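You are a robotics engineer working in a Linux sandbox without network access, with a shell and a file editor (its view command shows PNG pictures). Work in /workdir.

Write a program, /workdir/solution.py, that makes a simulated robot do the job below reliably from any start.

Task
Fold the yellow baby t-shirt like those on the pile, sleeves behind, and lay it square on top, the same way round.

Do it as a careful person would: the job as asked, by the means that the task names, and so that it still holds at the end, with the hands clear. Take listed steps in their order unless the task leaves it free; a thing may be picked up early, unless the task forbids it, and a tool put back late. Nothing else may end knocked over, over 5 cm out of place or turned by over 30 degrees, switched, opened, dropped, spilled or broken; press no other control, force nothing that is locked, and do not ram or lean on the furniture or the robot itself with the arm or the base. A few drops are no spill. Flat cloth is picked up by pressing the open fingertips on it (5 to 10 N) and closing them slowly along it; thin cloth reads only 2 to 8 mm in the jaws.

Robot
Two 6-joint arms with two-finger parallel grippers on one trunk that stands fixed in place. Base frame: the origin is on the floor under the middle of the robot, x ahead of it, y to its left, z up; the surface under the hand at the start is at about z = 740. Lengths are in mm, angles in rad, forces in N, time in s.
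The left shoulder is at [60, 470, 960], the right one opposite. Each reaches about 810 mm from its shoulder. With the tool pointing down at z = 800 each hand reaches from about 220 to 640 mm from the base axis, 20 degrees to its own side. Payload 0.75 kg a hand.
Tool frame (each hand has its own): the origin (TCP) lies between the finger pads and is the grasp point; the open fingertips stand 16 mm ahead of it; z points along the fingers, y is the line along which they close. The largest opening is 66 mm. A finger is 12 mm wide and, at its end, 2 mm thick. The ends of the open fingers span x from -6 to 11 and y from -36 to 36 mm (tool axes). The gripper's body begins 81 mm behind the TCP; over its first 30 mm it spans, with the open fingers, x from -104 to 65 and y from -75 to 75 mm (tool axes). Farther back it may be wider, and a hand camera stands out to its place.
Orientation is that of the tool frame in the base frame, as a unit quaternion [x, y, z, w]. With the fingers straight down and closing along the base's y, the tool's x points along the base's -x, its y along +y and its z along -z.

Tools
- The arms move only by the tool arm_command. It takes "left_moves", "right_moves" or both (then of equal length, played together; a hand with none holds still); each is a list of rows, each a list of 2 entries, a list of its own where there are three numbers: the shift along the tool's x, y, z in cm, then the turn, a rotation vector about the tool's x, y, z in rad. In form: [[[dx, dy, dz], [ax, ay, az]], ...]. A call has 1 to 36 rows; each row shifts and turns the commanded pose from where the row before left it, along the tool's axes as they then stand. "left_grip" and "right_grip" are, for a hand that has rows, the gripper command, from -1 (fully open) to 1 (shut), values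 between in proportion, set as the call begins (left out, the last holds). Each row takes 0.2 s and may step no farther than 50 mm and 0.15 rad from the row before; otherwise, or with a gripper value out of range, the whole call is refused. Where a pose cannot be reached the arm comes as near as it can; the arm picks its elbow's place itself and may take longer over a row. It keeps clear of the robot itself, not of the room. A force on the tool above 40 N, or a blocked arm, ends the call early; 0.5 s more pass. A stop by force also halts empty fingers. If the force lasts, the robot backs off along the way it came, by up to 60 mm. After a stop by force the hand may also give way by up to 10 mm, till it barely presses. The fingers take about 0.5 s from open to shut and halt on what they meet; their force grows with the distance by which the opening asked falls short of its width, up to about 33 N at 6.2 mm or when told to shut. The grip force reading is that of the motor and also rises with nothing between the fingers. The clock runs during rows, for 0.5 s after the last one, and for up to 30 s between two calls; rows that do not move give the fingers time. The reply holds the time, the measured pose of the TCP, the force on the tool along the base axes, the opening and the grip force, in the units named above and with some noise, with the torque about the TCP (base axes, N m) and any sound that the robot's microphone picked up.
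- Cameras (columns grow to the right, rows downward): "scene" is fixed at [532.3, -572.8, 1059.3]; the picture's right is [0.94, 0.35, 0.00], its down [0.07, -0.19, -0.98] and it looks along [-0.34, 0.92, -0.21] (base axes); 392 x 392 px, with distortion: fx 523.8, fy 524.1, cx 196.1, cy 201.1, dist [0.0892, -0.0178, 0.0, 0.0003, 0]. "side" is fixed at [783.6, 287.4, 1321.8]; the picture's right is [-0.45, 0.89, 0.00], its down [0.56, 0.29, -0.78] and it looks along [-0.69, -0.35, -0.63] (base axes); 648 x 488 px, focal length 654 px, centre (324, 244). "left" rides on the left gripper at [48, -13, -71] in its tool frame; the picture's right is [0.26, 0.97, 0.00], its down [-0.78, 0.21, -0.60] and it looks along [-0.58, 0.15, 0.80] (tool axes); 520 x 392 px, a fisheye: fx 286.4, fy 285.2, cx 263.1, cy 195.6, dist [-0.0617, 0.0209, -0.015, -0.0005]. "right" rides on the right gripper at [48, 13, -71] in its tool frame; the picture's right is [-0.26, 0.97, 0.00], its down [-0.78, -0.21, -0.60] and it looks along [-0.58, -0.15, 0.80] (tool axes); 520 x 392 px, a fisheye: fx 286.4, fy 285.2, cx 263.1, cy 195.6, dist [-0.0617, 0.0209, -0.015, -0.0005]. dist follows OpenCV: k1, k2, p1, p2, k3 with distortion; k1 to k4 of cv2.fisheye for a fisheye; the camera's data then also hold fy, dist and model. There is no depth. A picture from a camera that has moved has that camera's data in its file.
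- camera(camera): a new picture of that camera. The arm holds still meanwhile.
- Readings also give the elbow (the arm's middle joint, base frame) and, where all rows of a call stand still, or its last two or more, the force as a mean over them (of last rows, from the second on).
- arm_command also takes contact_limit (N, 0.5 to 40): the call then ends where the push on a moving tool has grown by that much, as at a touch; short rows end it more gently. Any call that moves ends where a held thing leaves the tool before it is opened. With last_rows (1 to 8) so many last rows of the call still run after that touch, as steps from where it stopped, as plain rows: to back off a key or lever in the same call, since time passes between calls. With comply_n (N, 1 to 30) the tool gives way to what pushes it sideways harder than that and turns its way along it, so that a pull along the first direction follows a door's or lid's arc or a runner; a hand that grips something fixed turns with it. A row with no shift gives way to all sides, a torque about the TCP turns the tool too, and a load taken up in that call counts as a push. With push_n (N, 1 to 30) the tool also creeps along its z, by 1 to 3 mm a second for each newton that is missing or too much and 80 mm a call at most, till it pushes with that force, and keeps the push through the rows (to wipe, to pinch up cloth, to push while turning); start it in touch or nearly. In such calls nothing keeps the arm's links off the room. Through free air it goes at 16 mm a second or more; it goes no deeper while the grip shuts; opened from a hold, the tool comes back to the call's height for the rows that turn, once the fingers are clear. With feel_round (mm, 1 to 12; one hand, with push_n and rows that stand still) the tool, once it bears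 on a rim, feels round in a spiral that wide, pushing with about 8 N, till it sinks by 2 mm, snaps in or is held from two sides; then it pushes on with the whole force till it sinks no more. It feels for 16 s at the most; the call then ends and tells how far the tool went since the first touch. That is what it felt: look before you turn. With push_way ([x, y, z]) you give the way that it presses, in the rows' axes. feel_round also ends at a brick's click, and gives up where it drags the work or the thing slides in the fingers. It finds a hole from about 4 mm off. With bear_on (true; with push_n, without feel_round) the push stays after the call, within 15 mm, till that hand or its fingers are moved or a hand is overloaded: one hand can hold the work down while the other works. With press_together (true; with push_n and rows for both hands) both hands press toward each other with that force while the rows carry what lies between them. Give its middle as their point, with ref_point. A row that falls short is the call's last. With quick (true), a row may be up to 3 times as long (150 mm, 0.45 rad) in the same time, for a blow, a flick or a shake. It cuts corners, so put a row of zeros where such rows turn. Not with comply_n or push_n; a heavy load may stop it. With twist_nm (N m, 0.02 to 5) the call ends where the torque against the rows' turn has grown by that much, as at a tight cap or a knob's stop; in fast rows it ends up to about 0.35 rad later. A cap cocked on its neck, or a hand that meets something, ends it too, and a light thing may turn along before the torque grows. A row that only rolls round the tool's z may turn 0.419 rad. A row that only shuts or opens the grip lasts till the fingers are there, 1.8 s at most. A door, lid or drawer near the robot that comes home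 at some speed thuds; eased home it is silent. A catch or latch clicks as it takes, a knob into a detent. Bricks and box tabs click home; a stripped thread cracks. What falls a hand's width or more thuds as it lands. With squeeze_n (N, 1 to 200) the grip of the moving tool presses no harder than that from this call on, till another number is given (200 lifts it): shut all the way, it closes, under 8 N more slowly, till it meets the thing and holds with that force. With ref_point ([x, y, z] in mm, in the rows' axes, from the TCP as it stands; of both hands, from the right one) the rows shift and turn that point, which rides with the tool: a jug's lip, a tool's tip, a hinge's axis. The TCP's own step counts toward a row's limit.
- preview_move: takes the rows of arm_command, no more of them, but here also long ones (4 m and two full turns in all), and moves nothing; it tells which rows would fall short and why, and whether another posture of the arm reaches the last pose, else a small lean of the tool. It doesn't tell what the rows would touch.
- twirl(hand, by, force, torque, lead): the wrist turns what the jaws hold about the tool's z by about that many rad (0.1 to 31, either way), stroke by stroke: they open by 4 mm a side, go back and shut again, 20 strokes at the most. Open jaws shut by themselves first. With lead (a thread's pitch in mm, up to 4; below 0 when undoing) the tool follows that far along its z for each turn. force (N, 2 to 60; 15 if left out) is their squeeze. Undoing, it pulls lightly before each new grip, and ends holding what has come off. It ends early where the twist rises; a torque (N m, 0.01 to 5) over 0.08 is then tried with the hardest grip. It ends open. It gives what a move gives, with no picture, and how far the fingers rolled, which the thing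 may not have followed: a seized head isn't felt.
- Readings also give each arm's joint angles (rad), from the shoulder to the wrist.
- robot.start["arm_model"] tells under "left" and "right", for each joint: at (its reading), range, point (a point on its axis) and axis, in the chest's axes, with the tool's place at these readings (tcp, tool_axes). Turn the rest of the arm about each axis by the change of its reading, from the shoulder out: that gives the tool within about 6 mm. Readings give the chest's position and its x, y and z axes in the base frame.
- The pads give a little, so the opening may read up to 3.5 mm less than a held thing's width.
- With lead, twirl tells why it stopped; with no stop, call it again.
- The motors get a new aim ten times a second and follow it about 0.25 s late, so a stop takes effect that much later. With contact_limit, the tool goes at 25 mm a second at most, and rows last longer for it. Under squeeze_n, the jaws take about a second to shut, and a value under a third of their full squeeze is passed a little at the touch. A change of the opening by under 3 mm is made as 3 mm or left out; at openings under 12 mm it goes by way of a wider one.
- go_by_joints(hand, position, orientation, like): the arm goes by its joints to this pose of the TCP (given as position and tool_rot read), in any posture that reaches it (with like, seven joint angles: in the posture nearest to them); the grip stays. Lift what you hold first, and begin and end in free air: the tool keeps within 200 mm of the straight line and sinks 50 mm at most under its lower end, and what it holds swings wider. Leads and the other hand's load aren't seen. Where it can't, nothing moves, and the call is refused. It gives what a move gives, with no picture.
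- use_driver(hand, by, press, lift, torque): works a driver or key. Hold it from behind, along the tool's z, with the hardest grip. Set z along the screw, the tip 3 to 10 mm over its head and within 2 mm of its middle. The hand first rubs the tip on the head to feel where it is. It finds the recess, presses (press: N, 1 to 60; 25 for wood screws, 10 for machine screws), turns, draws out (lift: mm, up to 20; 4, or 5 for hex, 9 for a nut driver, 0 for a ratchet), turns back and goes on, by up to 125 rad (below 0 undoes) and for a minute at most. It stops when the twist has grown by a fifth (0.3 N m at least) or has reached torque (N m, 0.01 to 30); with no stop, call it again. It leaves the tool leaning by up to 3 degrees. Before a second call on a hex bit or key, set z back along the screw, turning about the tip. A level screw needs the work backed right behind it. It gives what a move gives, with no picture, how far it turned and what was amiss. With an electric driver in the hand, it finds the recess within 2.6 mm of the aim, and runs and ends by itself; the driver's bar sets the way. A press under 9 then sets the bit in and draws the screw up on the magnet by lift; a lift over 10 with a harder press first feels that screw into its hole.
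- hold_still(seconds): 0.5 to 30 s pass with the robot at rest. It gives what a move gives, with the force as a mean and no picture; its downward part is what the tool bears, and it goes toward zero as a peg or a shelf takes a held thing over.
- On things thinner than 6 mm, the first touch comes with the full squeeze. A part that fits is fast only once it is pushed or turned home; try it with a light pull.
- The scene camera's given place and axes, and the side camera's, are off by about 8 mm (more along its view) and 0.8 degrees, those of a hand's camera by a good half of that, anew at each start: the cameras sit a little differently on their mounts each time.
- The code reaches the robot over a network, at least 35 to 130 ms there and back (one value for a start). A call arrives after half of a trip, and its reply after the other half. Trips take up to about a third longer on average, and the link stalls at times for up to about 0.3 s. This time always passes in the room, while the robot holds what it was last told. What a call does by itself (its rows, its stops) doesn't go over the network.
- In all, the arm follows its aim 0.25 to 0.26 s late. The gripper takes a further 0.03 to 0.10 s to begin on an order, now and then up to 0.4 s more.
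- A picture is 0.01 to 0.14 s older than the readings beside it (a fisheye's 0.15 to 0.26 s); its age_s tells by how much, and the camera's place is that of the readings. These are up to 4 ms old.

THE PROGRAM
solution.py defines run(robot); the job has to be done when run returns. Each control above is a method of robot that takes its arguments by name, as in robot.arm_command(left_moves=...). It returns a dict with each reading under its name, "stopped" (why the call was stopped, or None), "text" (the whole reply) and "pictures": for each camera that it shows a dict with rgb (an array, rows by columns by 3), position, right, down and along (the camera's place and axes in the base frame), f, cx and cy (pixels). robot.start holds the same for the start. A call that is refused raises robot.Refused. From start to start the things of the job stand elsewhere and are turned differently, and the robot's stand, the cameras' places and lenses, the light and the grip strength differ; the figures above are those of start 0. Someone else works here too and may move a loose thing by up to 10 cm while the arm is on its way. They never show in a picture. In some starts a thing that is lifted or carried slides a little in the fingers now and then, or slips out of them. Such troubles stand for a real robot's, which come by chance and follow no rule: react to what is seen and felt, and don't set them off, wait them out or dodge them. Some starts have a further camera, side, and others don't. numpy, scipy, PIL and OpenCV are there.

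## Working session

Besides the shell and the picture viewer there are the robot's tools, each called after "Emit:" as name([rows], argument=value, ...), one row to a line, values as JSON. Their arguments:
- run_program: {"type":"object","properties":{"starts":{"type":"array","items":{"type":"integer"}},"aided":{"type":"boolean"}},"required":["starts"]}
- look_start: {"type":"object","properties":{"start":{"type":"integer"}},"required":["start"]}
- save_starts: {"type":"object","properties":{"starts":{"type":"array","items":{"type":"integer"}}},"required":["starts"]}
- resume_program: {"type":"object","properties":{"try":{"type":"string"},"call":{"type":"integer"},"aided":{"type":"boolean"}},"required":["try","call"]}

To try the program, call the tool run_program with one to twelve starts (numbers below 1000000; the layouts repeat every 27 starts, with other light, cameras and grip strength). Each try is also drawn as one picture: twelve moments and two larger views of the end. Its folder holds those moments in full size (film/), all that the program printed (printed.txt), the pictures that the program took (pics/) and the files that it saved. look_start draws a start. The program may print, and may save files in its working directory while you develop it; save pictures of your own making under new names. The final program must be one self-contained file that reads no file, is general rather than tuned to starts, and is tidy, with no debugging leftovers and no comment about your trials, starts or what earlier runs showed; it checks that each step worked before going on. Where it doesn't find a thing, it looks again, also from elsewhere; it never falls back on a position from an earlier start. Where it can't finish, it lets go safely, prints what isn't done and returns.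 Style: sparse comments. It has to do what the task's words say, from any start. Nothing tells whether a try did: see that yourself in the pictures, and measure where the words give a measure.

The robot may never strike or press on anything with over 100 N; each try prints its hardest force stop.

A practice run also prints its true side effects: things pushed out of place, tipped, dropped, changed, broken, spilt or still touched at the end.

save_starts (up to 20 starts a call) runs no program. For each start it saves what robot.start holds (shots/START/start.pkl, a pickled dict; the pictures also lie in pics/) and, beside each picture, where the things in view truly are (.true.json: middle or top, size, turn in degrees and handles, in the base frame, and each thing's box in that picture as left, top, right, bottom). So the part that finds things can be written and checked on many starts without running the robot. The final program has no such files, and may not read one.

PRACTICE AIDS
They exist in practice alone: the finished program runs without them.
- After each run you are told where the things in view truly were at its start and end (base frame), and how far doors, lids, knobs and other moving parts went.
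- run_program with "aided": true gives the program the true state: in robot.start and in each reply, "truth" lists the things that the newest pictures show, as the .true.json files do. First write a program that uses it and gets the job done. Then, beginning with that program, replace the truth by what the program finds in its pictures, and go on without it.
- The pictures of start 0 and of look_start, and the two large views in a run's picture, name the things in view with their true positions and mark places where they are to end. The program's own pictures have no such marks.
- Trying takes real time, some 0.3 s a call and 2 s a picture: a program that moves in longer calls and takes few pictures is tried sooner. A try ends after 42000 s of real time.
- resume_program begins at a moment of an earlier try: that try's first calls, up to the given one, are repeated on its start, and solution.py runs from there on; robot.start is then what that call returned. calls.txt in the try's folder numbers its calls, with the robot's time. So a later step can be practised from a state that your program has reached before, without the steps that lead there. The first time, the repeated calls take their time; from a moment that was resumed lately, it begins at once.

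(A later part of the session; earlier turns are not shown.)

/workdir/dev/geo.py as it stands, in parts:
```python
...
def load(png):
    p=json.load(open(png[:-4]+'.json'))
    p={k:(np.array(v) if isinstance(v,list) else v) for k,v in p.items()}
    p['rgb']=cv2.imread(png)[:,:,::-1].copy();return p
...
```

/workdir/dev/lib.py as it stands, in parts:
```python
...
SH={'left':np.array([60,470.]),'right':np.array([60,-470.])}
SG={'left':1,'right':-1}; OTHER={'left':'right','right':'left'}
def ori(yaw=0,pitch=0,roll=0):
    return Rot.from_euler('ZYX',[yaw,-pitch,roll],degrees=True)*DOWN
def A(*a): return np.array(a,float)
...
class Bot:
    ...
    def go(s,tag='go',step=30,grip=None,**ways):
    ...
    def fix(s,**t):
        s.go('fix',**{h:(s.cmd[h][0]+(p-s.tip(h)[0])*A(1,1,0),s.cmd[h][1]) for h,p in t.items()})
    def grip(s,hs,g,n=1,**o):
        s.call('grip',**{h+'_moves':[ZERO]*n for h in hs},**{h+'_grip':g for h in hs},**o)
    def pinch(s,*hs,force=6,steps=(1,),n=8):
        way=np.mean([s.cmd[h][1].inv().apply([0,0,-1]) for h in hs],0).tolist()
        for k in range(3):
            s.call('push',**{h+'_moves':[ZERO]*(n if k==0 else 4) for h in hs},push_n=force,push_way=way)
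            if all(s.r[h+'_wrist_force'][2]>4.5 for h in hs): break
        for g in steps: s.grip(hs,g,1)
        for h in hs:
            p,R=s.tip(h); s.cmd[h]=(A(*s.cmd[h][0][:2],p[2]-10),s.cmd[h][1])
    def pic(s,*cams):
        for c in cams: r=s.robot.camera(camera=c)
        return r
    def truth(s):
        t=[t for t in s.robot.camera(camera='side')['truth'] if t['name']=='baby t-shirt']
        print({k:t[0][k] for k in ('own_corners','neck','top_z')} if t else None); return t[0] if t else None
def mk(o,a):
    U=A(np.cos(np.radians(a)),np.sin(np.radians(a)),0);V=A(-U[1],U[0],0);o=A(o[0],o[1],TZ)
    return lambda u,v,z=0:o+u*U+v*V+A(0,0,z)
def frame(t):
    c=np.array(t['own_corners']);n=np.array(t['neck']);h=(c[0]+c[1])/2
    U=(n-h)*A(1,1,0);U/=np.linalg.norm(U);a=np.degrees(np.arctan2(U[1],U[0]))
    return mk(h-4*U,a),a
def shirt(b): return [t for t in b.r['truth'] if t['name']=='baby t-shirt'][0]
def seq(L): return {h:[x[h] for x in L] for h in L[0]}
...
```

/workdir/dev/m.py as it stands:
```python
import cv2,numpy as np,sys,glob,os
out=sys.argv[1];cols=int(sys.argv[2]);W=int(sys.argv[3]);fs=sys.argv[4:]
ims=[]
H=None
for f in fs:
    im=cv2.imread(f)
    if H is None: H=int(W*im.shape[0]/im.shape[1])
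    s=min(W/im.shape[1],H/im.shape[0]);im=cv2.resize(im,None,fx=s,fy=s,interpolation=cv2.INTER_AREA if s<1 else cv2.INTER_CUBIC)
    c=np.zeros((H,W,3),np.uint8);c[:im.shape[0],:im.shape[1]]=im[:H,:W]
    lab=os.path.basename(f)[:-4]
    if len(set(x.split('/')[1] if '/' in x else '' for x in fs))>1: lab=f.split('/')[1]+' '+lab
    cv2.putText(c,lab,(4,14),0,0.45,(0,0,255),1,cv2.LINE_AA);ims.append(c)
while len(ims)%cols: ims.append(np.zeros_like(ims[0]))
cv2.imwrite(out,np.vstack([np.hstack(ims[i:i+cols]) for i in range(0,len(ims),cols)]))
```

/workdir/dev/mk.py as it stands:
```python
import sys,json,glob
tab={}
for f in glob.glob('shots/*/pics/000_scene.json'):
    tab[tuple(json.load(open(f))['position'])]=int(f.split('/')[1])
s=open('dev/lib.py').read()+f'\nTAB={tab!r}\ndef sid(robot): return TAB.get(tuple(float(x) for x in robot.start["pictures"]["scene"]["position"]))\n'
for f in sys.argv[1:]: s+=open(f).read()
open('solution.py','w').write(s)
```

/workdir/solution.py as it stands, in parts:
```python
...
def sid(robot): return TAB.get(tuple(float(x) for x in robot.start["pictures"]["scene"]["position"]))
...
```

View /tmp/a.png

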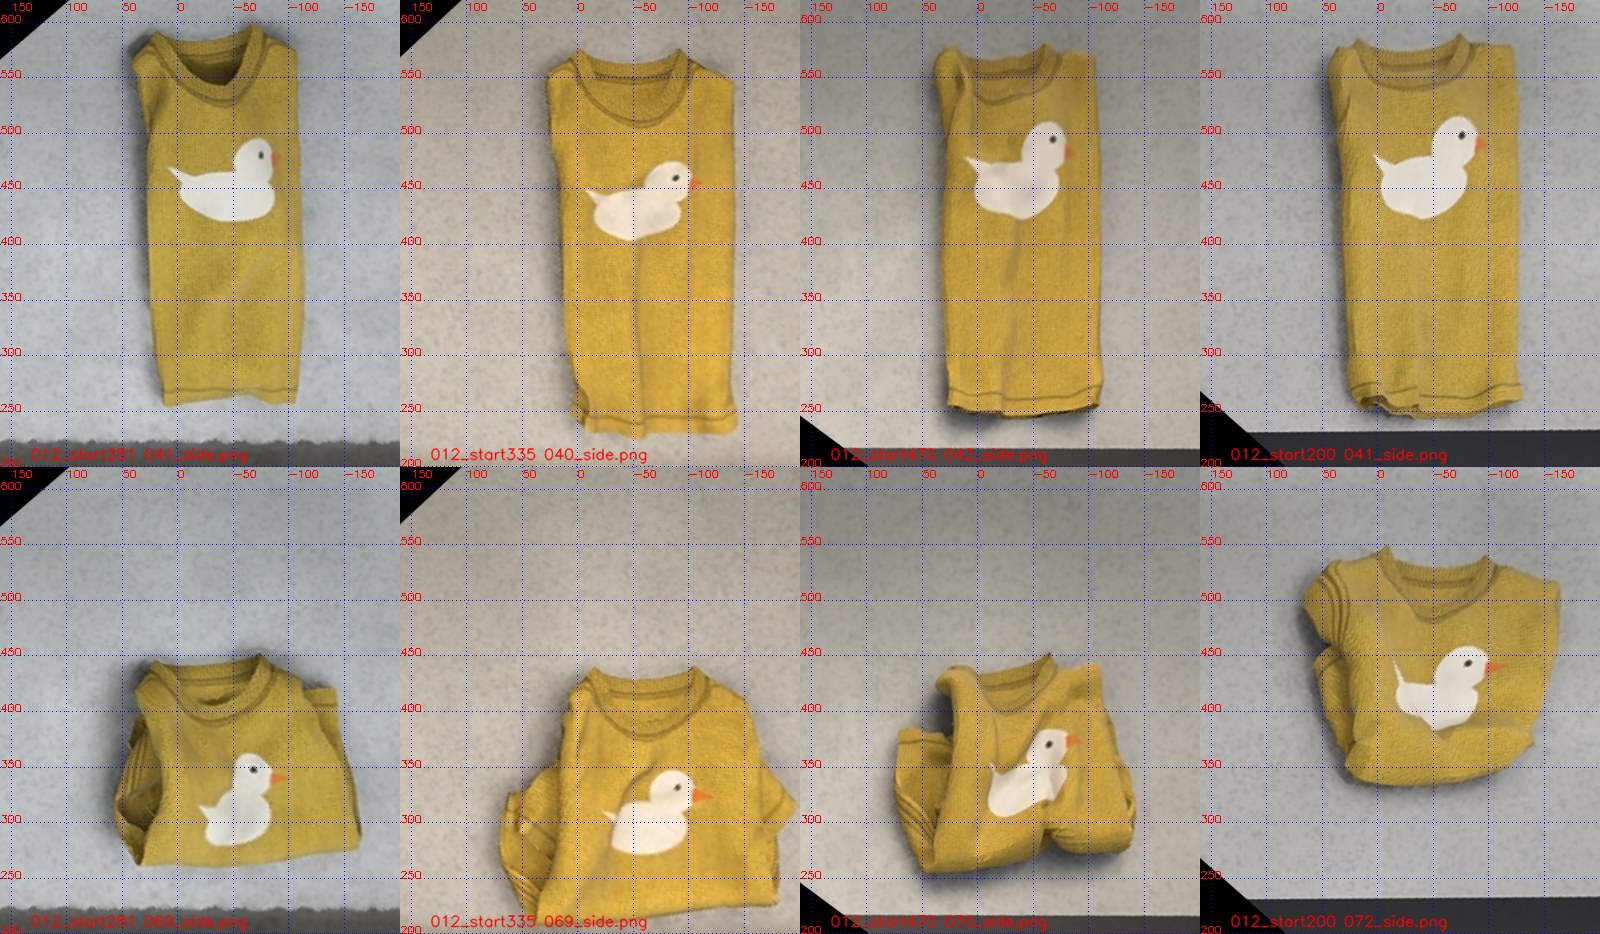

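View /tmp/b.png

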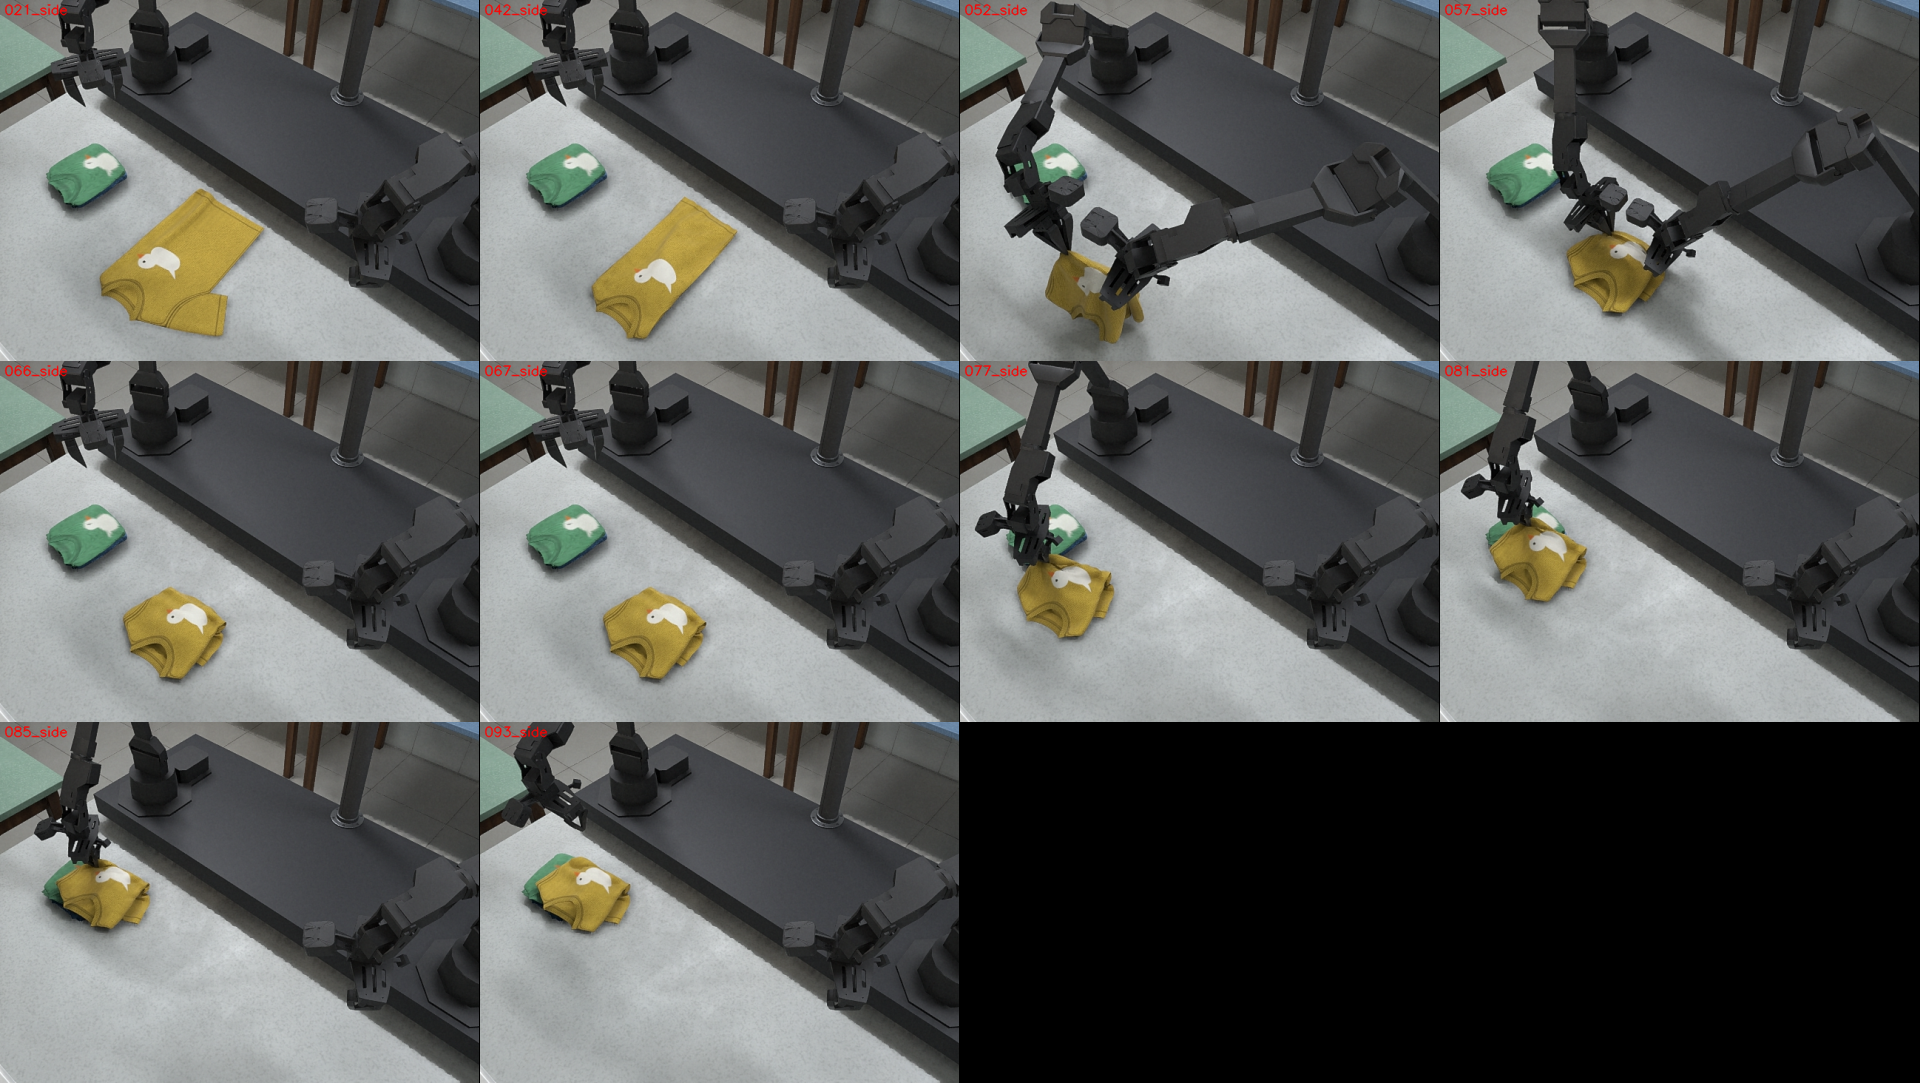

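```bash
cd /workdir; python3 - <<'E'
s=open('dev/lib.py').read()
s=s.replace("def ori(","say=print\nLOG=open('log.txt','w')\ndef print(*a): say(*a,file=LOG,flush=True)\ndef ori(",1)
open('dev/lib.py','w').write(s)
E
cat > dev/base8.py <<'E'
def things(b): return b.robot.camera(camera='side')['truth']
def grab(b,at,pre=-0.1,force=6,hi=80,pic=True):
    b.go(grip=pre,step=45,**at(hi));b.go(**at(10))
    b.fix(**{h:v[0] for h,v in at(0).items()})
    b.pinch(*at(0),force=force)
    for k in range(3):
        bad=[h for h in at(0) if b.r[h+'_opening']<1.0]
        if not bad: break
        b.grip(bad,max(-1,pre-0.25),1)
        b.go(**{h:(b.cmd[h][0]+A(0,0,30),b.cmd[h][1]) for h in bad});b.go(**{h:(b.cmd[h][0]-A(0,0,15),b.cmd[h][1]) for h in bad})
        b.pinch(*bad,force=force+2)
    say('bite',[b.r[h+'_opening'] for h in at(0)],end=' ')
    if pic: b.pic(*at(0))
def view(b):
    b.go(grip=-1,right=(A(330,-330,980),ori(60,5)),left=(A(330,330,980),ori(-60,5)),step=45)
    b.pic('left','right');t=b.truth();say(np.array(t['own_corners']+[t['neck']])[:,:2].astype(int).tolist(),t['top_z']);return t
def under(b,P,a,sg,w,path,Q=None,aq=None,u0=26,u1=312,pre=-0.2):
    far='left' if sg>0 else 'right';near=OTHER[far]
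    if Q is None: Q,aq=P,a
    def at(dv,z,zh=None,f=0,k=0):
        X=lambda u,z:(1-f)*P(u,sg*(w-dv),z)+f*Q(u,sg*(w-dv),z);an=a+f*(aq-a)
        return {far:(X(u1,z),ori(an-20*sg*k,25)),near:(X(u0,z if zh is None else zh),ori(an+25*sg*k,5))}
    grab(b,lambda z:at(0,z,k=1),pre,pic=False)
    b.go('lift',step=25,**seq([at(*q) for q in path[:2]]))
    b.go('lay',step=20,**seq([at(*q) for q in path[2:]]))
    b.grip(['left','right'],0.1,1)
    b.go('up',**at(path[-1][0]-15,70,70,path[-1][3]))
    return view(b)
def sides(b,dx=50,w1=76,w2=84):
    P,a=frame(shirt(b));Q=mk(P(dx,-45),a)
    t=under(b,P,a,-1,w1,[(25,70,70,0),(105,150,115,0),(70,110,60,0.1),(25,55,35,0.5),(0,20,18,0.8),(0,4,4,1)],Q,a)
    n=A(*t['neck']);c=A(*t['own_corners'][0]);d=n-c
    a=np.degrees(np.arctan2(d[1],d[0])+np.arctan2(134.5,341));P=mk(mk(c,a)(-4,-134.5),a)
    t=under(b,P,a,1,w2,[(25,70,70,0),(105,150,115,0),(65,115,62,0),(15,65,38,0),(-8,30,22,0),(-15,5,5,0)])
    return P,a
def across(P,a,u0,w,pitch=25):
    return lambda du,z,dw=0:{h:(P(u0+du,SG[h]*(w+dw),z),ori(a-90*SG[h],pitch)) for h in SH}
def tuck(b,P,a,u=65,w=60,pre=-0.3):
    at=across(P,a,u,w)
    grab(b,lambda z:at(0,z+4),pre,force=7)
    b.go('lift',step=20,**seq([at(*q) for q in [(15,55),(u,u+25)]]));b.pic('side')
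    b.go('lay',step=15,**seq([at(*q) for q in [(u-20,u-10),(10,30),(-12,10)]]))
    b.grip(['left','right'],0,1);b.go('up',**at(-22,80))
    return view(b)
def roll(b,P,a,ut,u=178,w=60,pre=-0.8,h=90):
    at=across(P,a,u,w);D=2*(u-ut)
    grab(b,lambda z:at(0,z+4),pre,force=7)
    b.go('lift',step=20,**seq([at(*q) for q in [(-10,45),(-0.25*D,h),(-0.5*D,h+10)]]));b.pic('side')
    b.go('lay',step=15,**seq([at(*q) for q in [(-0.8*D,h-15),(-D+10,40),(-D+10,15)]]));b.pic('side')
    b.grip(['left','right'],0,1);b.go('up',**at(-D+10,80,25))
    return view(b)
E
cat > dev/e8.py <<'E'
def flip(b,u=316,w=112,pre=-0.2):
    P,a=frame(shirt(b))
    grab(b,lambda z:{h:(P(u,SG[h]*w,z),ori(a-15*SG[h],25)) for h in SH},pre)
    at=lambda x,z,p,dw=-6:{h:(A(x,SG[h]*(w+dw),TZ+z),ori(0,p)) for h in SH}
    b.go('lift',step=30,**seq([at(520,100,25),at(470,250,30),at(500,350,50),at(590,345,70)]));b.pic('side','scene')
    b.go('lay',step=20,**seq([at(570,300,65),at(480,220,45),at(370,120,20),at(290,45,5),at(250,6,0)]));b.pic('side')
    b.grip(['left','right'],0.1,1);b.go('up',**at(260,80,0))
    return view(b)
def over(b,h,p,q,R,top,pre=-0.2):
    grab(b,lambda z:{h:(p+A(0,0,z),R)},pre,pic=False)
    b.go('over',step=20,**{h:[(p+(q-p)*f+A(0,0,z),R) for f,z in [(0.08,0.45*top),(0.3,0.85*top),(0.55,top),(0.85,0.7*top),(1,14)]]})
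    b.grip([h],0.1,1);b.go('up',**{h:(q+A(0,0,80),R)});b.go(step=45,**{h:(A(330,SG[h]*300,900),ori(0,5))})
def classic(b,**k):
    t=flip(b,**k)
    c=np.array(t['own_corners']);n=A(*t['neck']);hm=(c[0]+c[1])/2;d=hm-n;a=np.degrees(np.arctan2(d[1],d[0]));P=mk(hm,a)
    U=P(1,0)-P(0,0);V=P(0,1)-P(0,0)
    for h,i in (('left',3),('right',2)):
        s=SG[h];tip=c[i];uv=A((tip-P(0,0))@U,(tip-P(0,0))@V);say('tip',uv.round(),end=' ')
        p=P(uv[0]+22,uv[1]-s*28);q=P(uv[0]+22,s*(2*80+12)-(uv[1]-s*28))
        over(b,h,p,q,ori(a,12),75)
    view(b)
    at=lambda v,z:{h:(P(-45,SG[h]*v,z),ori(a,25)) for h in SH}
    for h in SH: over(b,h,P(-40,SG[h]*122),P(-40,SG[h]*48),ori(a,25),40,pre=0)
    view(b)
    at=across(P,a,-320,62)
    grab(b,lambda z:at(0,z+4),-0.6,force=7)
    b.go('lift',step=20,**seq([at(*q) for q in [(15,60),(70,120),(150,145)]]));b.pic('side')
    b.go('lay',step=20,**seq([at(*q) for q in [(230,120),(285,65),(300,25)]]))
    b.grip(['left','right'],0,1);b.go('up',**at(305,80,25))
    view(b)
def run(robot):
    b=Bot(robot);i=sid(robot)
    if i==281: P,a=sides(b);tuck(b,P,a);roll(b,P,a,65)
    if i==470: P,a=sides(b);tuck(b,P,a,u=72,w=66,pre=-0.5);roll(b,P,a,72,u=182,w=66,pre=-0.5,h=60)
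    if i==200: P,a=sides(b);tuck(b,P,a,u=70,w=52,pre=-0.6);roll(b,P,a,70,u=180,w=52,pre=-1,h=75)
    if i==335: classic(b)
    if i==497: classic(b,u=305,w=138)
E
python3 dev/mk.py dev/base8.py dev/e8.py
```

```text
(no output)
```

Emit:
run_program(starts=[281,335,470,200,497], aided=true)

```text
start 281: the program ran to its end; ended at 106 s after 74 calls; force stops 0; side effects: none; picture: runs/013_start281/film.png
truly, at the start (base frame, mm): baby t-shirt middle [414.0, 14.0, 742.0], its own corners (two of the hem, then the upper outer ends) [[235.0, 153.0, 742.0], [229.0, -116.0, 744.0], [496.0, -197.0, 743.0], [506.0, 221.0, 743.0]], the middle of its top edge [574.0, 10.0, 742.0], 100% lying open; folded baby t-shirt middle [405.0, -369.0, 770.0], turned -97.0 degrees; folded baby t-shirt middle [401.0, -383.0, 750.0], turned -100.0 degrees
truly, at the end (base frame, mm): baby t-shirt middle [282.0, -44.0, 758.0], its own corners (two of the hem, then the upper outer ends) [[313.0, 19.0, 755.0], [256.0, -54.0, 742.0], [321.0, -38.0, 759.0], [327.0, -54.0, 758.0]], the middle of its top edge [360.0, -39.0, 742.0], 26% lying open; folded baby t-shirt middle [405.0, -369.0, 770.0], turned -97.0 degrees; folded baby t-shirt middle [401.0, -383.0, 750.0], turned -100.0 degrees
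bite [3.4, 3.8] [[271, 69], [308, -136], [539, -11], [531, 163], [618, -38]] 769.0
bite [3.0, 4.2] [[289, -17], [303, -128], [537, -5], [562, -45], [611, -27]] 766.0
bite [4.6, 0.0] [[365, 5], [296, -45], [518, -1], [545, -39], [592, -16]] 780.0
bite [8.3, 6.7] [[313, 19], [256, -54], [321, -38], [327, -54], [360, -39]] 783.0

start 335: the program crashed; ended at 38 s after 22 calls; force stops 0; side effects: none; picture: runs/013_start335/film.png
truly, at the start (base frame, mm): baby t-shirt middle [414.0, 14.0, 742.0], its own corners (two of the hem, then the upper outer ends) [[235.0, 153.0, 742.0], [229.0, -116.0, 744.0], [496.0, -197.0, 743.0], [506.0, 221.0, 743.0]], the middle of its top edge [574.0, 10.0, 742.0], 100% lying open; folded baby t-shirt middle [405.0, -369.0, 770.0], turned -97.0 degrees; folded baby t-shirt middle [401.0, -383.0, 750.0], turned -100.0 degrees
truly, at the end (base frame, mm): baby t-shirt middle [410.0, -103.0, 750.0], its own corners (two of the hem, then the upper outer ends) [[382.0, 15.0, 742.0], [441.0, -246.0, 747.0], [319.0, -169.0, 744.0], [557.0, -145.0, 744.0]], the middle of its top edge [345.0, -165.0, 757.0], 46% lying open; folded baby t-shirt middle [405.0, -369.0, 770.0], turned -97.0 degrees; folded baby t-shirt middle [401.0, -383.0, 750.0], turned -100.0 degrees; rubber duck middle [750.0, -410.0, 778.0], turned -125.0 degrees
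bite [1.6, 2.4] [[382, 15], [441, -246], [319, -169], [557, -145], [345, -165]] 773.0
tip [  99. -111.] Traceback (most recent call last):
  File "<frozen runpy>", line 203, in _run_module_as_main
  File "<frozen runpy>", line 88, in _run_code
  File "solution.py", line 184, in run
    if i==335: classic(b)
               ~~~~~~~^^^
  File "solution.py", line 168, in classic
    over(b,h,p,q,ori(a,12),75)
    ~~~~^^^^^^^^^^^^^^^^^^^^^^
  File "solution.py", line 158, in over
    grab(b,lambda z:{h:(p+A(0,0,z),R)},pre,pic=False)
    ~~~~^^^^^^^^^^^^^^^^^^^^^^^^^^^^^^^^^^^^^^^^^^^^^
  File "solution.py", line 100, in grab
    b.go(grip=pre,step=45,**at(hi));b.go(**at(10))
                                    ~~~~^^^^^^^^^^
  File "solution.py", line 64, in go
    s.call(tag,**k,**opts)
    ~~~~~~^^^^^^^^^^^^^^^^
  File "solution.py", line 30, in call
    s.r=s.robot.arm_command(**k)
        ~~~~~~~~~~~~~~~~~~~^^^^^
           ~~~~~~~~~~~~^^
Refused: row 1 steps farther than a row can; nothing moved

start 470: the program ran to its end; ended at 130 s after 89 calls; force stops 1, the hardest at 50 N; side effects: none; picture: runs/013_start470/film.png
truly, at the start (base frame, mm): baby t-shirt middle [414.0, 14.0, 742.0], its own corners (two of the hem, then the upper outer ends) [[235.0, 153.0, 742.0], [229.0, -116.0, 744.0], [496.0, -197.0, 743.0], [506.0, 221.0, 743.0]], the middle of its top edge [574.0, 10.0, 742.0], 100% lying open; folded baby t-shirt middle [405.0, -369.0, 770.0], turned -97.0 degrees; folded baby t-shirt middle [401.0, -383.0, 750.0], turned -100.0 degrees
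truly, at the end (base frame, mm): baby t-shirt middle [284.0, -6.0, 756.0], its own corners (two of the hem, then the upper outer ends) [[241.0, 43.0, 744.0], [191.0, 5.0, 742.0], [356.0, -15.0, 741.0], [323.0, -7.0, 742.0]], the middle of its top edge [364.0, 18.0, 742.0], 34% lying open; folded baby t-shirt middle [405.0, -369.0, 770.0], turned -97.0 degrees; folded baby t-shirt middle [401.0, -383.0, 750.0], turned -100.0 degrees
bite [3.6, 3.2] [[272, 74], [306, -116], [519, -22], [534, 164], [614, -37]] 765.0
bite [2.5, 4.0] [[282, 6], [292, -104], [517, -15], [554, -31], [605, -28]] 763.0
bite [5.0, 0.0] [[363, 25], [311, -6], [499, -10], [537, -24], [588, -18]] 790.0
bite [6.1, 0.0] [[241, 43], [191, 5], [356, -15], [323, -7], [364, 18]] 801.0

start 200: the program ran to its end; ended at 114 s after 74 calls; force stops 0; side effects: none; picture: runs/013_start200/film.png
truly, at the start (base frame, mm): baby t-shirt middle [414.0, 14.0, 742.0], its own corners (two of the hem, then the upper outer ends) [[235.0, 153.0, 742.0], [229.0, -116.0, 744.0], [496.0, -197.0, 743.0], [506.0, 221.0, 743.0]], the middle of its top edge [574.0, 10.0, 742.0], 100% lying open; folded baby t-shirt middle [405.0, -369.0, 770.0], turned -97.0 degrees; folded baby t-shirt middle [401.0, -383.0, 750.0], turned -100.0 degrees
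truly, at the end (base frame, mm): baby t-shirt middle [278.0, -33.0, 762.0], its own corners (two of the hem, then the upper outer ends) [[297.0, 18.0, 744.0], [229.0, -30.0, 753.0], [313.0, -36.0, 744.0], [314.0, -43.0, 760.0]], the middle of its top edge [352.0, -39.0, 742.0], 24% lying open; folded baby t-shirt middle [405.0, -369.0, 770.0], turned -97.0 degrees; folded baby t-shirt middle [401.0, -383.0, 750.0], turned -100.0 degrees
bite [3.4, 3.1] [[269, 66], [295, -117], [531, -18], [532, 163], [617, -38]] 768.0
bite [2.7, 3.7] [[289, -17], [283, -98], [523, -10], [563, -29], [608, -27]] 765.0
bite [6.5, 0.0] [[362, 9], [309, -27], [501, -7], [541, -24], [586, -19]] 786.0
bite [4.4, 2.4] [[297, 18], [229, -30], [313, -36], [314, -43], [352, -39]] 803.0

start 497: the program crashed; ended at 38 s after 21 calls; force stops 0; side effects: none; picture: runs/013_start497/film.png
truly, at the start (base frame, mm): baby t-shirt middle [414.0, 14.0, 742.0], its own corners (two of the hem, then the upper outer ends) [[235.0, 153.0, 742.0], [229.0, -116.0, 744.0], [496.0, -197.0, 743.0], [506.0, 221.0, 743.0]], the middle of its top edge [574.0, 10.0, 742.0], 100% lying open; folded baby t-shirt middle [405.0, -369.0, 770.0], turned -97.0 degrees; folded baby t-shirt middle [401.0, -383.0, 750.0], turned -100.0 degrees
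truly, at the end (base frame, mm): baby t-shirt middle [419.0, -130.0, 754.0], its own corners (two of the hem, then the upper outer ends) [[416.0, -69.0, 742.0], [504.0, -172.0, 742.0], [246.0, -185.0, 752.0], [572.0, -166.0, 743.0]], the middle of its top edge [362.0, -202.0, 742.0], 41% lying open; folded baby t-shirt middle [405.0, -369.0, 770.0], turned -97.0 degrees; folded baby t-shirt middle [401.0, -383.0, 750.0], turned -100.0 degrees; rubber duck middle [750.0, -410.0, 778.0], turned -125.0 degrees
bite [1.2, 2.0] [[416, -69], [504, -172], [246, -185], [572, -166], [362, -202]] 779.0
tip [  57. -107.] Traceback (most recent call last):
  File "<frozen runpy>", line 203, in _run_module_as_main
  File "<frozen runpy>", line 88, in _run_code
  File "solution.py", line 185, in run
    if i==497: classic(b,u=305,w=138)
               ~~~~~~~^^^^^^^^^^^^^^^
  File "solution.py", line 168, in classic
    over(b,h,p,q,ori(a,12),75)
    ~~~~^^^^^^^^^^^^^^^^^^^^^^
  File "solution.py", line 158, in over
    grab(b,lambda z:{h:(p+A(0,0,z),R)},pre,pic=False)
    ~~~~^^^^^^^^^^^^^^^^^^^^^^^^^^^^^^^^^^^^^^^^^^^^^
  File "solution.py", line 100, in grab
    b.go(grip=pre,step=45,**at(hi));b.go(**at(10))
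                                    ~~~~^^^^^^^^^^
  File "solution.py", line 64, in go
    s.call(tag,**k,**opts)
    ~~~~~~^^^^^^^^^^^^^^^^
  File "solution.py", line 30, in call
    s.r=s.robot.arm_command(**k)
        ~~~~~~~~~~~~~~~~~~~^^^^^
           ~~~~~~~~~~~~^^
Refused: row 1 steps farther than a row can; nothing moved
```

```bash
cd /workdir; ls runs/013_start281; cut -c1-190 runs/013_start335/log.txt | sed -n '1,16p'; echo; grep -n -B4 -A3 "op 0.0" runs/013_start281/log.txt | cut -c1-200 | head -24; python3 dev/m.py /tmp/a.png 6 330 $(for s in 281 200; do ls runs/013_start$s/pics/*_side.png | tail -n 6; done) $(ls runs/013_start335/pics/*_side.png | tail -n 3) $(ls runs/013_start497/pics/*_side.png | tail -n 3)
```

```text
calls.txt
film
film.png
log.txt
pics
printed.txt
solution.py
go    t=2.2 | l [542 122 824] e[-5 -1  2] 0.5 F[-6  4  1] op 40.0 | r [ 534 -102  820] e[-7  0 -2] 1.3 F[-5 -4  0] op 40.0 
go    t=3.4 | l [546 118 760] e[-1 -4  8] 0.8 F[ 0 -1  1] op 40.0 | r [537 -98 751] e[-4  3 -1] 0.9 F[-3 -4  2] op 40.0 
fix   t=4.1 | l [547 123 757] e[ 0 -4  5] 0.5 F[ 1 -2  2] op 40.0 | r [ 540 -101  751] e[-5  3 -1] 0.9 F[-6 -4  2] op 40.0 
push  t=6.3 | l [550 122 744] e[ 3 -5 -8] 1.3 F[-6  4  8] op 40.0 | r [543 -99 748] e[-2  6 -4] 0.9 F[-5 -4  8] op 40.0 
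grip  t=11.9 | l [551 123 743] e[ 4 -4 -9] 1.1 F[-3  3  8] op 1.6 | r [545 -96 748] e[-1  8 -4] 1.2 F[0 2 4] op 2.4 
lift  t=14.0 | l [517 113 819] e[ -73    7 -268] 46.6 F[-3  3  1] op 0.4 | r [ 519 -108  824] e[ -71   -2 -263] 46.4 F[-1 -1 -1] op 2.4 stopped in row 4 (left hand): the held thing left the 
lay   t=22.0 | l [257 103 756] e[ 7 -3  8] 1.3 F[1 0 2] op 0.4 | r [ 258 -105  754] e[8 1 6] 1.7 F[1 1 2] op 2.4 
grip  t=23.2 | l [257 103 754] e[ 7 -3  6] 1.3 F[0 0 2] op 29.6 | r [ 256 -105  753] e[6 1 5] 1.4 F[1 1 2] op 29.2 
up    t=24.4 | l [257 110 814] e[-3  4 -8] 1.1 F[-1  0 -3] op 29.6 | r [ 260 -113  815] e[ 0 -7 -7] 0.9 F[-1  0 -3] op 29.2 
go    t=26.6 | l [328 330 975] e[-2  0 -5] 0.6 F[ 0  0 -3] op 65.6 | r [ 329 -331  973] e[-1 -1 -7] 0.2 F[ 0  0 -3] op 66.0 
{'own_corners': [[382.0, 15.0, 742.0], [441.0, -246.0, 747.0], [319.0, -169.0, 744.0], [557.0, -145.0, 744.0]], 'neck': [345.0, -165.0, 757.0], 'top_z': 773.0}
FAR left [ 571. -117.  834.] 582.0
FAR left [ 591. -154.  822.] 626.0
FAR left [ 573. -120.  833.] 585.0
FAR left [ 591. -154.  822.] 626.0
FAR left [ 574. -122.  833.] 588.0

23-go    t=49.0 | l [339   3 826] e[1 3 0] 0.5 F[-1  2  1] op 42.9 | r [ 345 -123  826] e[-2 -3  0] 0.6 F[-5 -2  1] op 43.0 
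24-go    t=50.3 | l [342  -2 762] e[ 5 -1  6] 0.8 F[ 1 -1  2] op 42.9 | r [ 349 -119  761] e[2 2 5] 0.9 F[0 0 3] op 43.0 
25-fix   t=51.0 | l [338   0 757] e[ 5 -1  1] 0.6 F[ 2 -3  0] op 42.9 | r [ 348 -119  759] e[3 3 3] 1.0 F[2 1 2] op 43.0 
26-push  t=53.2 | l [339  -3 743] e[  6  -4 -13] 1.5 F[-4  6 10] op 42.9 | r [ 349 -119  746] e[  4   3 -10] 1.5 F[-5 -8 15] op 41.4 
27:grip  t=54.9 | l [339  -6 743] e[  6  -6 -13] 1.5 F[-2  2  8] op 4.8 | r [ 351 -120  745] e[  7   2 -11] 1.7 F[-1 -5 11] op 0.0 
28-grip  t=56.9 | r [ 350 -118  746] e[ 5  3 11] 1.7 F[-1 -1  1] op 50.6 
29-go    t=57.7 | r [ 345 -121  760] e[ 1  1 -5] 0.2 F[ 4  4 -4] op 50.6 
30-go    t=58.4 | r [ 347 -120  755] e[2 2 5] 0.9 F[1 0 2] op 50.6 
31-push  t=60.6 | r [ 347 -120  746] e[ 3  2 -5] 1.1 F[-4 -3 11] op 49.6 
32:grip  t=61.7 | r [ 350 -120  745] e[ 5  2 -5] 1.3 F[ 0 -2  5] op 0.0 
33-grip  t=63.7 | r [ 348 -119  746] e[ 4  3 11] 1.3 F[-2  0  1] op 51.5 
34-go    t=64.5 | r [ 345 -121  764] e[ 1  0 -2] 0.3 F[ 3  3 -3] op 51.5 
35-go    t=65.2 | r [ 348 -120  759] e[3 2 9] 0.9 F[1 0 2] op 51.5 
36-push  t=67.3 | r [ 348 -120  745] e[ 3  2 -5] 1.2 F[-4 -5 12] op 50.2 
37:grip  t=68.3 | r [ 351 -121  746] e[ 7  1 -5] 1.4 F[ 0 -2  6] op 0.0 
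38-grip  t=69.9 | r [ 349 -120  746] e[ 5  2 10] 1.1 F[-2 -2  0] op 51.5 
39-go    t=70.6 | r [ 347 -122  764] e[ 3  0 -1] 0.3 F[ 2  2 -2] op 51.5 
40-go    t=71.4 | r [ 349 -121  758] e[5 1 8] 0.7 F[0 0 2] op 51.5 
41-push  t=73.5 | r [ 350 -120  746] e[ 5  2 -5] 1.1 F[-4 -5 12] op 50.4 
42:grip  t=74.7 | r [ 353 -121  746] e[ 8  1 -5] 1.3 F[-1 -3  5] op 0.0 
43:lift  t=76.9 | l [400   5 825] e[-3  1 -7] 0.6 F[-3  3  0] op 3.7 | r [ 410 -115  835] e[-2  0  3] 0.5 F[-5 -4  1] op 0.0 
44:lay   t=79.1 | l [332  -5 756] e[ 6 -4  4] 0.9 F[1 0 3] op 3.7 | r [ 340 -119  760] e[5 2 8] 0.9 F[1 1 2] op 0.0 
45-grip  t=80.1 | l [331  -6 755] e[ 5 -4  3] 0.8 F[ 1 -1  2] op 32.6 | r [ 340 -119  760] e[6 2 8] 0.9 F[1 1 1] op 33.0 
46-up    t=81.2 | l [318  -2 809] e[  2   1 -13] 1.0 F[ 2 -4 -3] op 32.6 | r [ 328 -121  819] e[ 3  1 -3] 0.3 F[ 3  3 -2] op 33.0 
```

View /tmp/a.png

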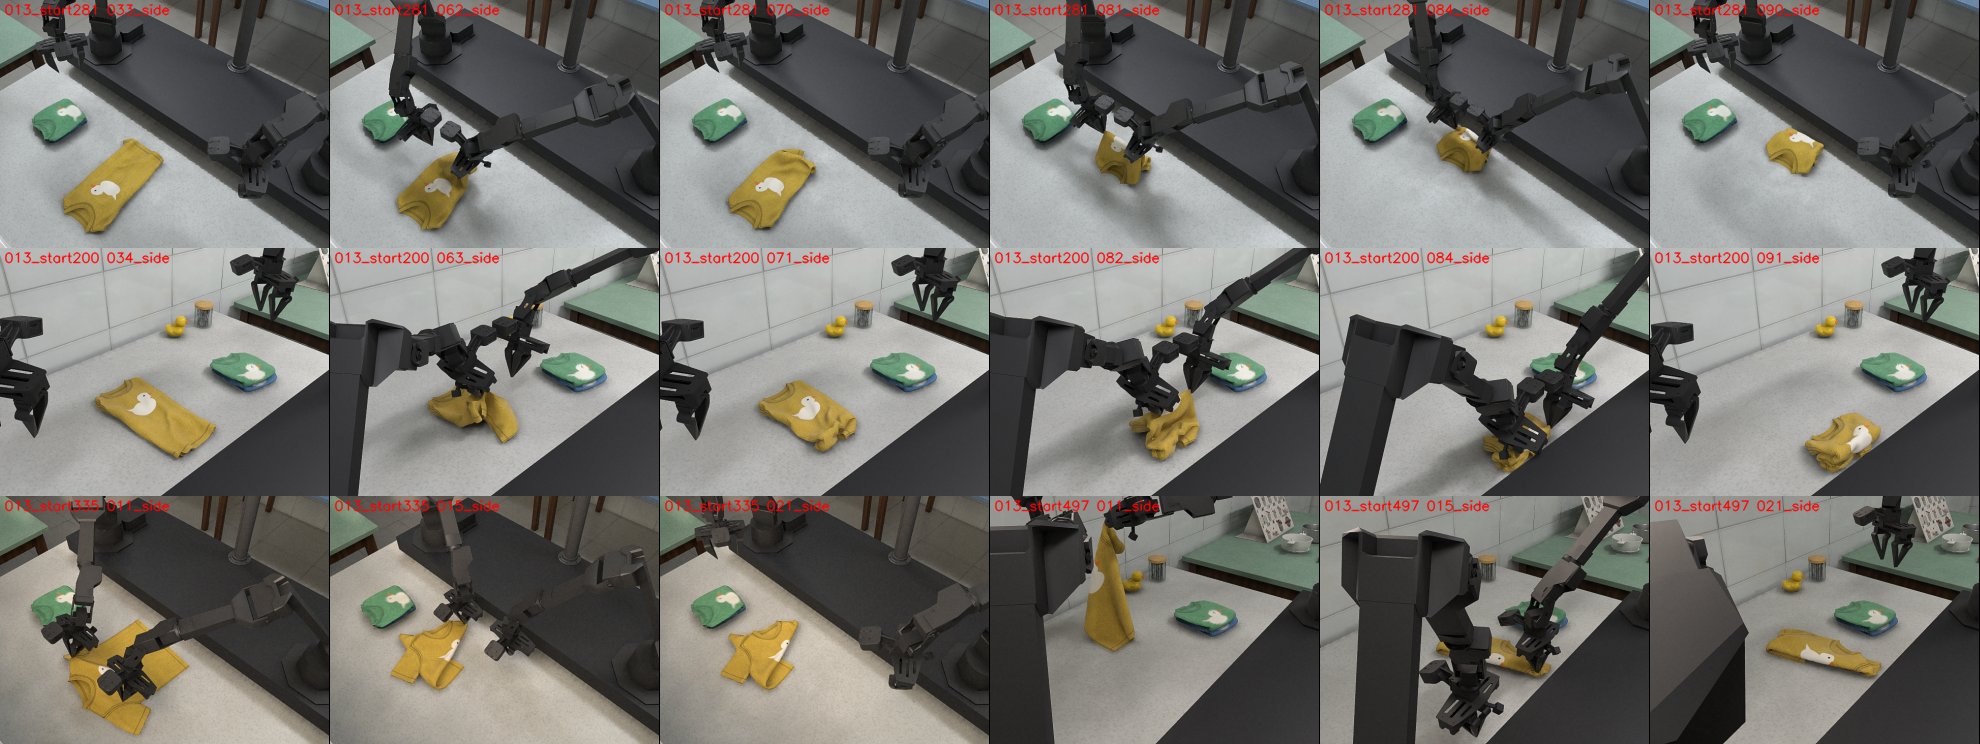

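```bash
cd /workdir; python3 - <<'E'
import pickle,numpy as np
s=pickle.load(open('shots/281/start.pkl','rb'))
print([k for k in s]);print(s['arm_model']['right']);print(s['right_joint angles'],s['right_position'],s['right_tool_rot'])
print({k:v for k,v in s['pictures']['right'].items() if k!='rgb'})
E
cat runs/013_start281/pics/*_right.json | head -c 900; ls dev
```

```text
['stopped', 'text', 'time', 'left_position', 'left_tool_rot', 'left_wrist_force', 'left_torque', 'left_opening', 'left_gripper_force', 'left_joint angles', 'left_elbow', 'right_position', 'right_tool_rot', 'right_wrist_force', 'right_torque', 'right_opening', 'right_gripper_force', 'right_joint angles', 'right_elbow', 'chest position', 'chest axes', 'pictures', 'arm_model']
{'at': [1.07181, 0.38973, 0.0, 1.05226, 0.00192, 1.72212, 1.06291], 'range': [[-3.05433, 3.05433], [-1.81514, 1.22173], [0.0, 0.0], [0.03491, 3.10669], [-3.05433, 3.05433], [-1.8326, 2.19911], [-3.05433, 3.05433]], 'point': [[60.0, -470.0, -48.0], [60.0, -470.0, 0.0], [60.0, -470.0, 0.0], [140.9, -321.5, 254.9], [235.8, -147.4, 280.5], [283.3, -60.3, 293.4], [282.0, -62.3, 188.6]], 'axis': [[0.0, 0.0, 1.0], [-0.878, 0.4786, 0.0], [0.0, 0.0, 0.0], [-0.878, 0.4786, 0.0], [0.4746, 0.8708, 0.1283], [-0.8782, 0.4784, 0.002], [-0.0126, -0.019, -0.9997]], 'slides': [False, False, False, False, False, False, False], 'tcp': [280.9, -64.1, 93.7], 'tool_axes': [[-0.9999, -0.0081, 0.0119], [-0.0084, 0.9998, -0.0189], [-0.0118, -0.019, -0.9998]]}
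[1.072, 0.389, 0.0, 1.052, 0.002, 1.723, 1.063] [280.9, -64.1, 1053.7] [-0.005, 1.0, -0.01, -0.006]
{'position': array([ 233.3,  -50.9, 1125. ]), 'right': array([ 0.2486,  0.9684, -0.0217]), 'down': array([ 0.7842, -0.188 ,  0.5914]), 'along': array([ 0.5686, -0.164 , -0.8062]), 'f': 286.4, 'cx': 263.1, 'cy': 195.6, 'fy': 285.2, 'dist': array([-0.0617,  0.0209, -0.015 , -0.0005]), 'model': 'fisheye', 'age_s': 0.2}
{"position": [233.3, -50.9, 1125.0], "right": [0.2486, 0.9684, -0.0217], "down": [0.7842, -0.188, 0.5914], "along": [0.5686, -0.164, -0.8062], "f": 286.4, "cx": 263.1, "cy": 195.6, "fy": 285.2, "dist": [-0.0617, 0.0209, -0.015, -0.0005], "model": "fisheye", "age_s": 0.2}{"position": [295.4, -369.8, 1059.2], "right": [-0.7094, 0.704, 0.0352], "down": [0.5427, 0.5136, 0.6647], "along": [0.4498, 0.4906, -0.7463], "f": 286.4, "cx": 263.1, "cy": 195.6, "fy": 285.2, "dist": [-0.0617, 0.0209, -0.015, -0.0005], "model": "fisheye", "age_s": 0.222}{"position": [290.5, -372.0, 1057.1], "right": [-0.7051, 0.7084, 0.0302], "down": [0.5431, 0.5122, 0.6653], "along": [0.4558, 0.4855, -0.746], "f": 286.4, "cx": 263.1, "cy": 195.6, "fy": 285.2, "dist": [-0.0617, 0.0209, -0.015, -0.0005], "model": "fisheye", "age_s": 0.216}{"position": [345.1, -202.9, 802.4], "right": [-0.9819, 0.1637, 0.0951], "down": [0base5.py
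base6.py
base8.py
e1.py
e2.py
e3.py
e4.py
e5.py
e6.py
e7.py
e8.py
geo.py
lib.py
m.py
m1.png
m2.png
m3.png
mk.py
mont.py
tv.py
v.png
v2.png
v3.png
```

```bash
cd /workdir; cat > dev/e9.py <<'E'
def run(robot):
    b=Bot(robot);P,a=frame(shirt(b)) if any(t['name']=='baby t-shirt' for t in b.r['truth']) else (mk((240,0),0),0)
    data=[];rng=np.random.default_rng(1)
    def shot(h,tag):
        r=robot.camera(camera=h)
        data.append(dict(h=h,tag=tag,q=b.r[h+'_joint angles'],pos=b.r[h+'_position'],rot=b.r[h+'_tool_rot'],op=b.r[h+'_opening'],pic=r['pictures'][h],truth=r['truth']))
    for h in SH: shot(h,'start')
    for h in SH:
        s=SG[h];o=OTHER[h]
        b.go(step=45,**{o:(A(300,-s*380,980),ori(0,0)),h:(A(330,s*120,1000),ori(0,-10))})
        L=[(330,120,1040,0,-15),(400,60,1040,0,-25),(450,120,1020,-10,-25),(300,20,1020,0,-5),(380,200,1020,-50,-10),(400,170,1000,-90,-15),(480,200,1000,-100,-10),(300,130,980,-60,0),
           (330,120,1040,0,-15),(290,60,900,0,0),(290,-40,900,20,0),(300,100,860,-90,20),(420,100,880,-90,15),(540,100,860,-90,25),(500,80,860,-15,20),(500,0,860,-15,30),(540,80,800,-20,25),(280,-60,800,25,5),(330,120,1040,0,-15)]
        if h=='right': L+=[(380,380,980,0,-15),(380,250,980,-60,-10),(400,500,950,-70,-5)]
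        for j,(x,y,z,yaw,p) in enumerate(L):
            b.go(step=45,**{h:(A(x,s*y,z),ori(s*yaw,p))});b.grip([h],-1,2);shot(h,j)
    pickle.dump(dict(data=data,model=robot.start['arm_model']),open('cal.pkl','wb'))
E
python3 dev/mk.py dev/e9.py
```

```text
(no output)
```

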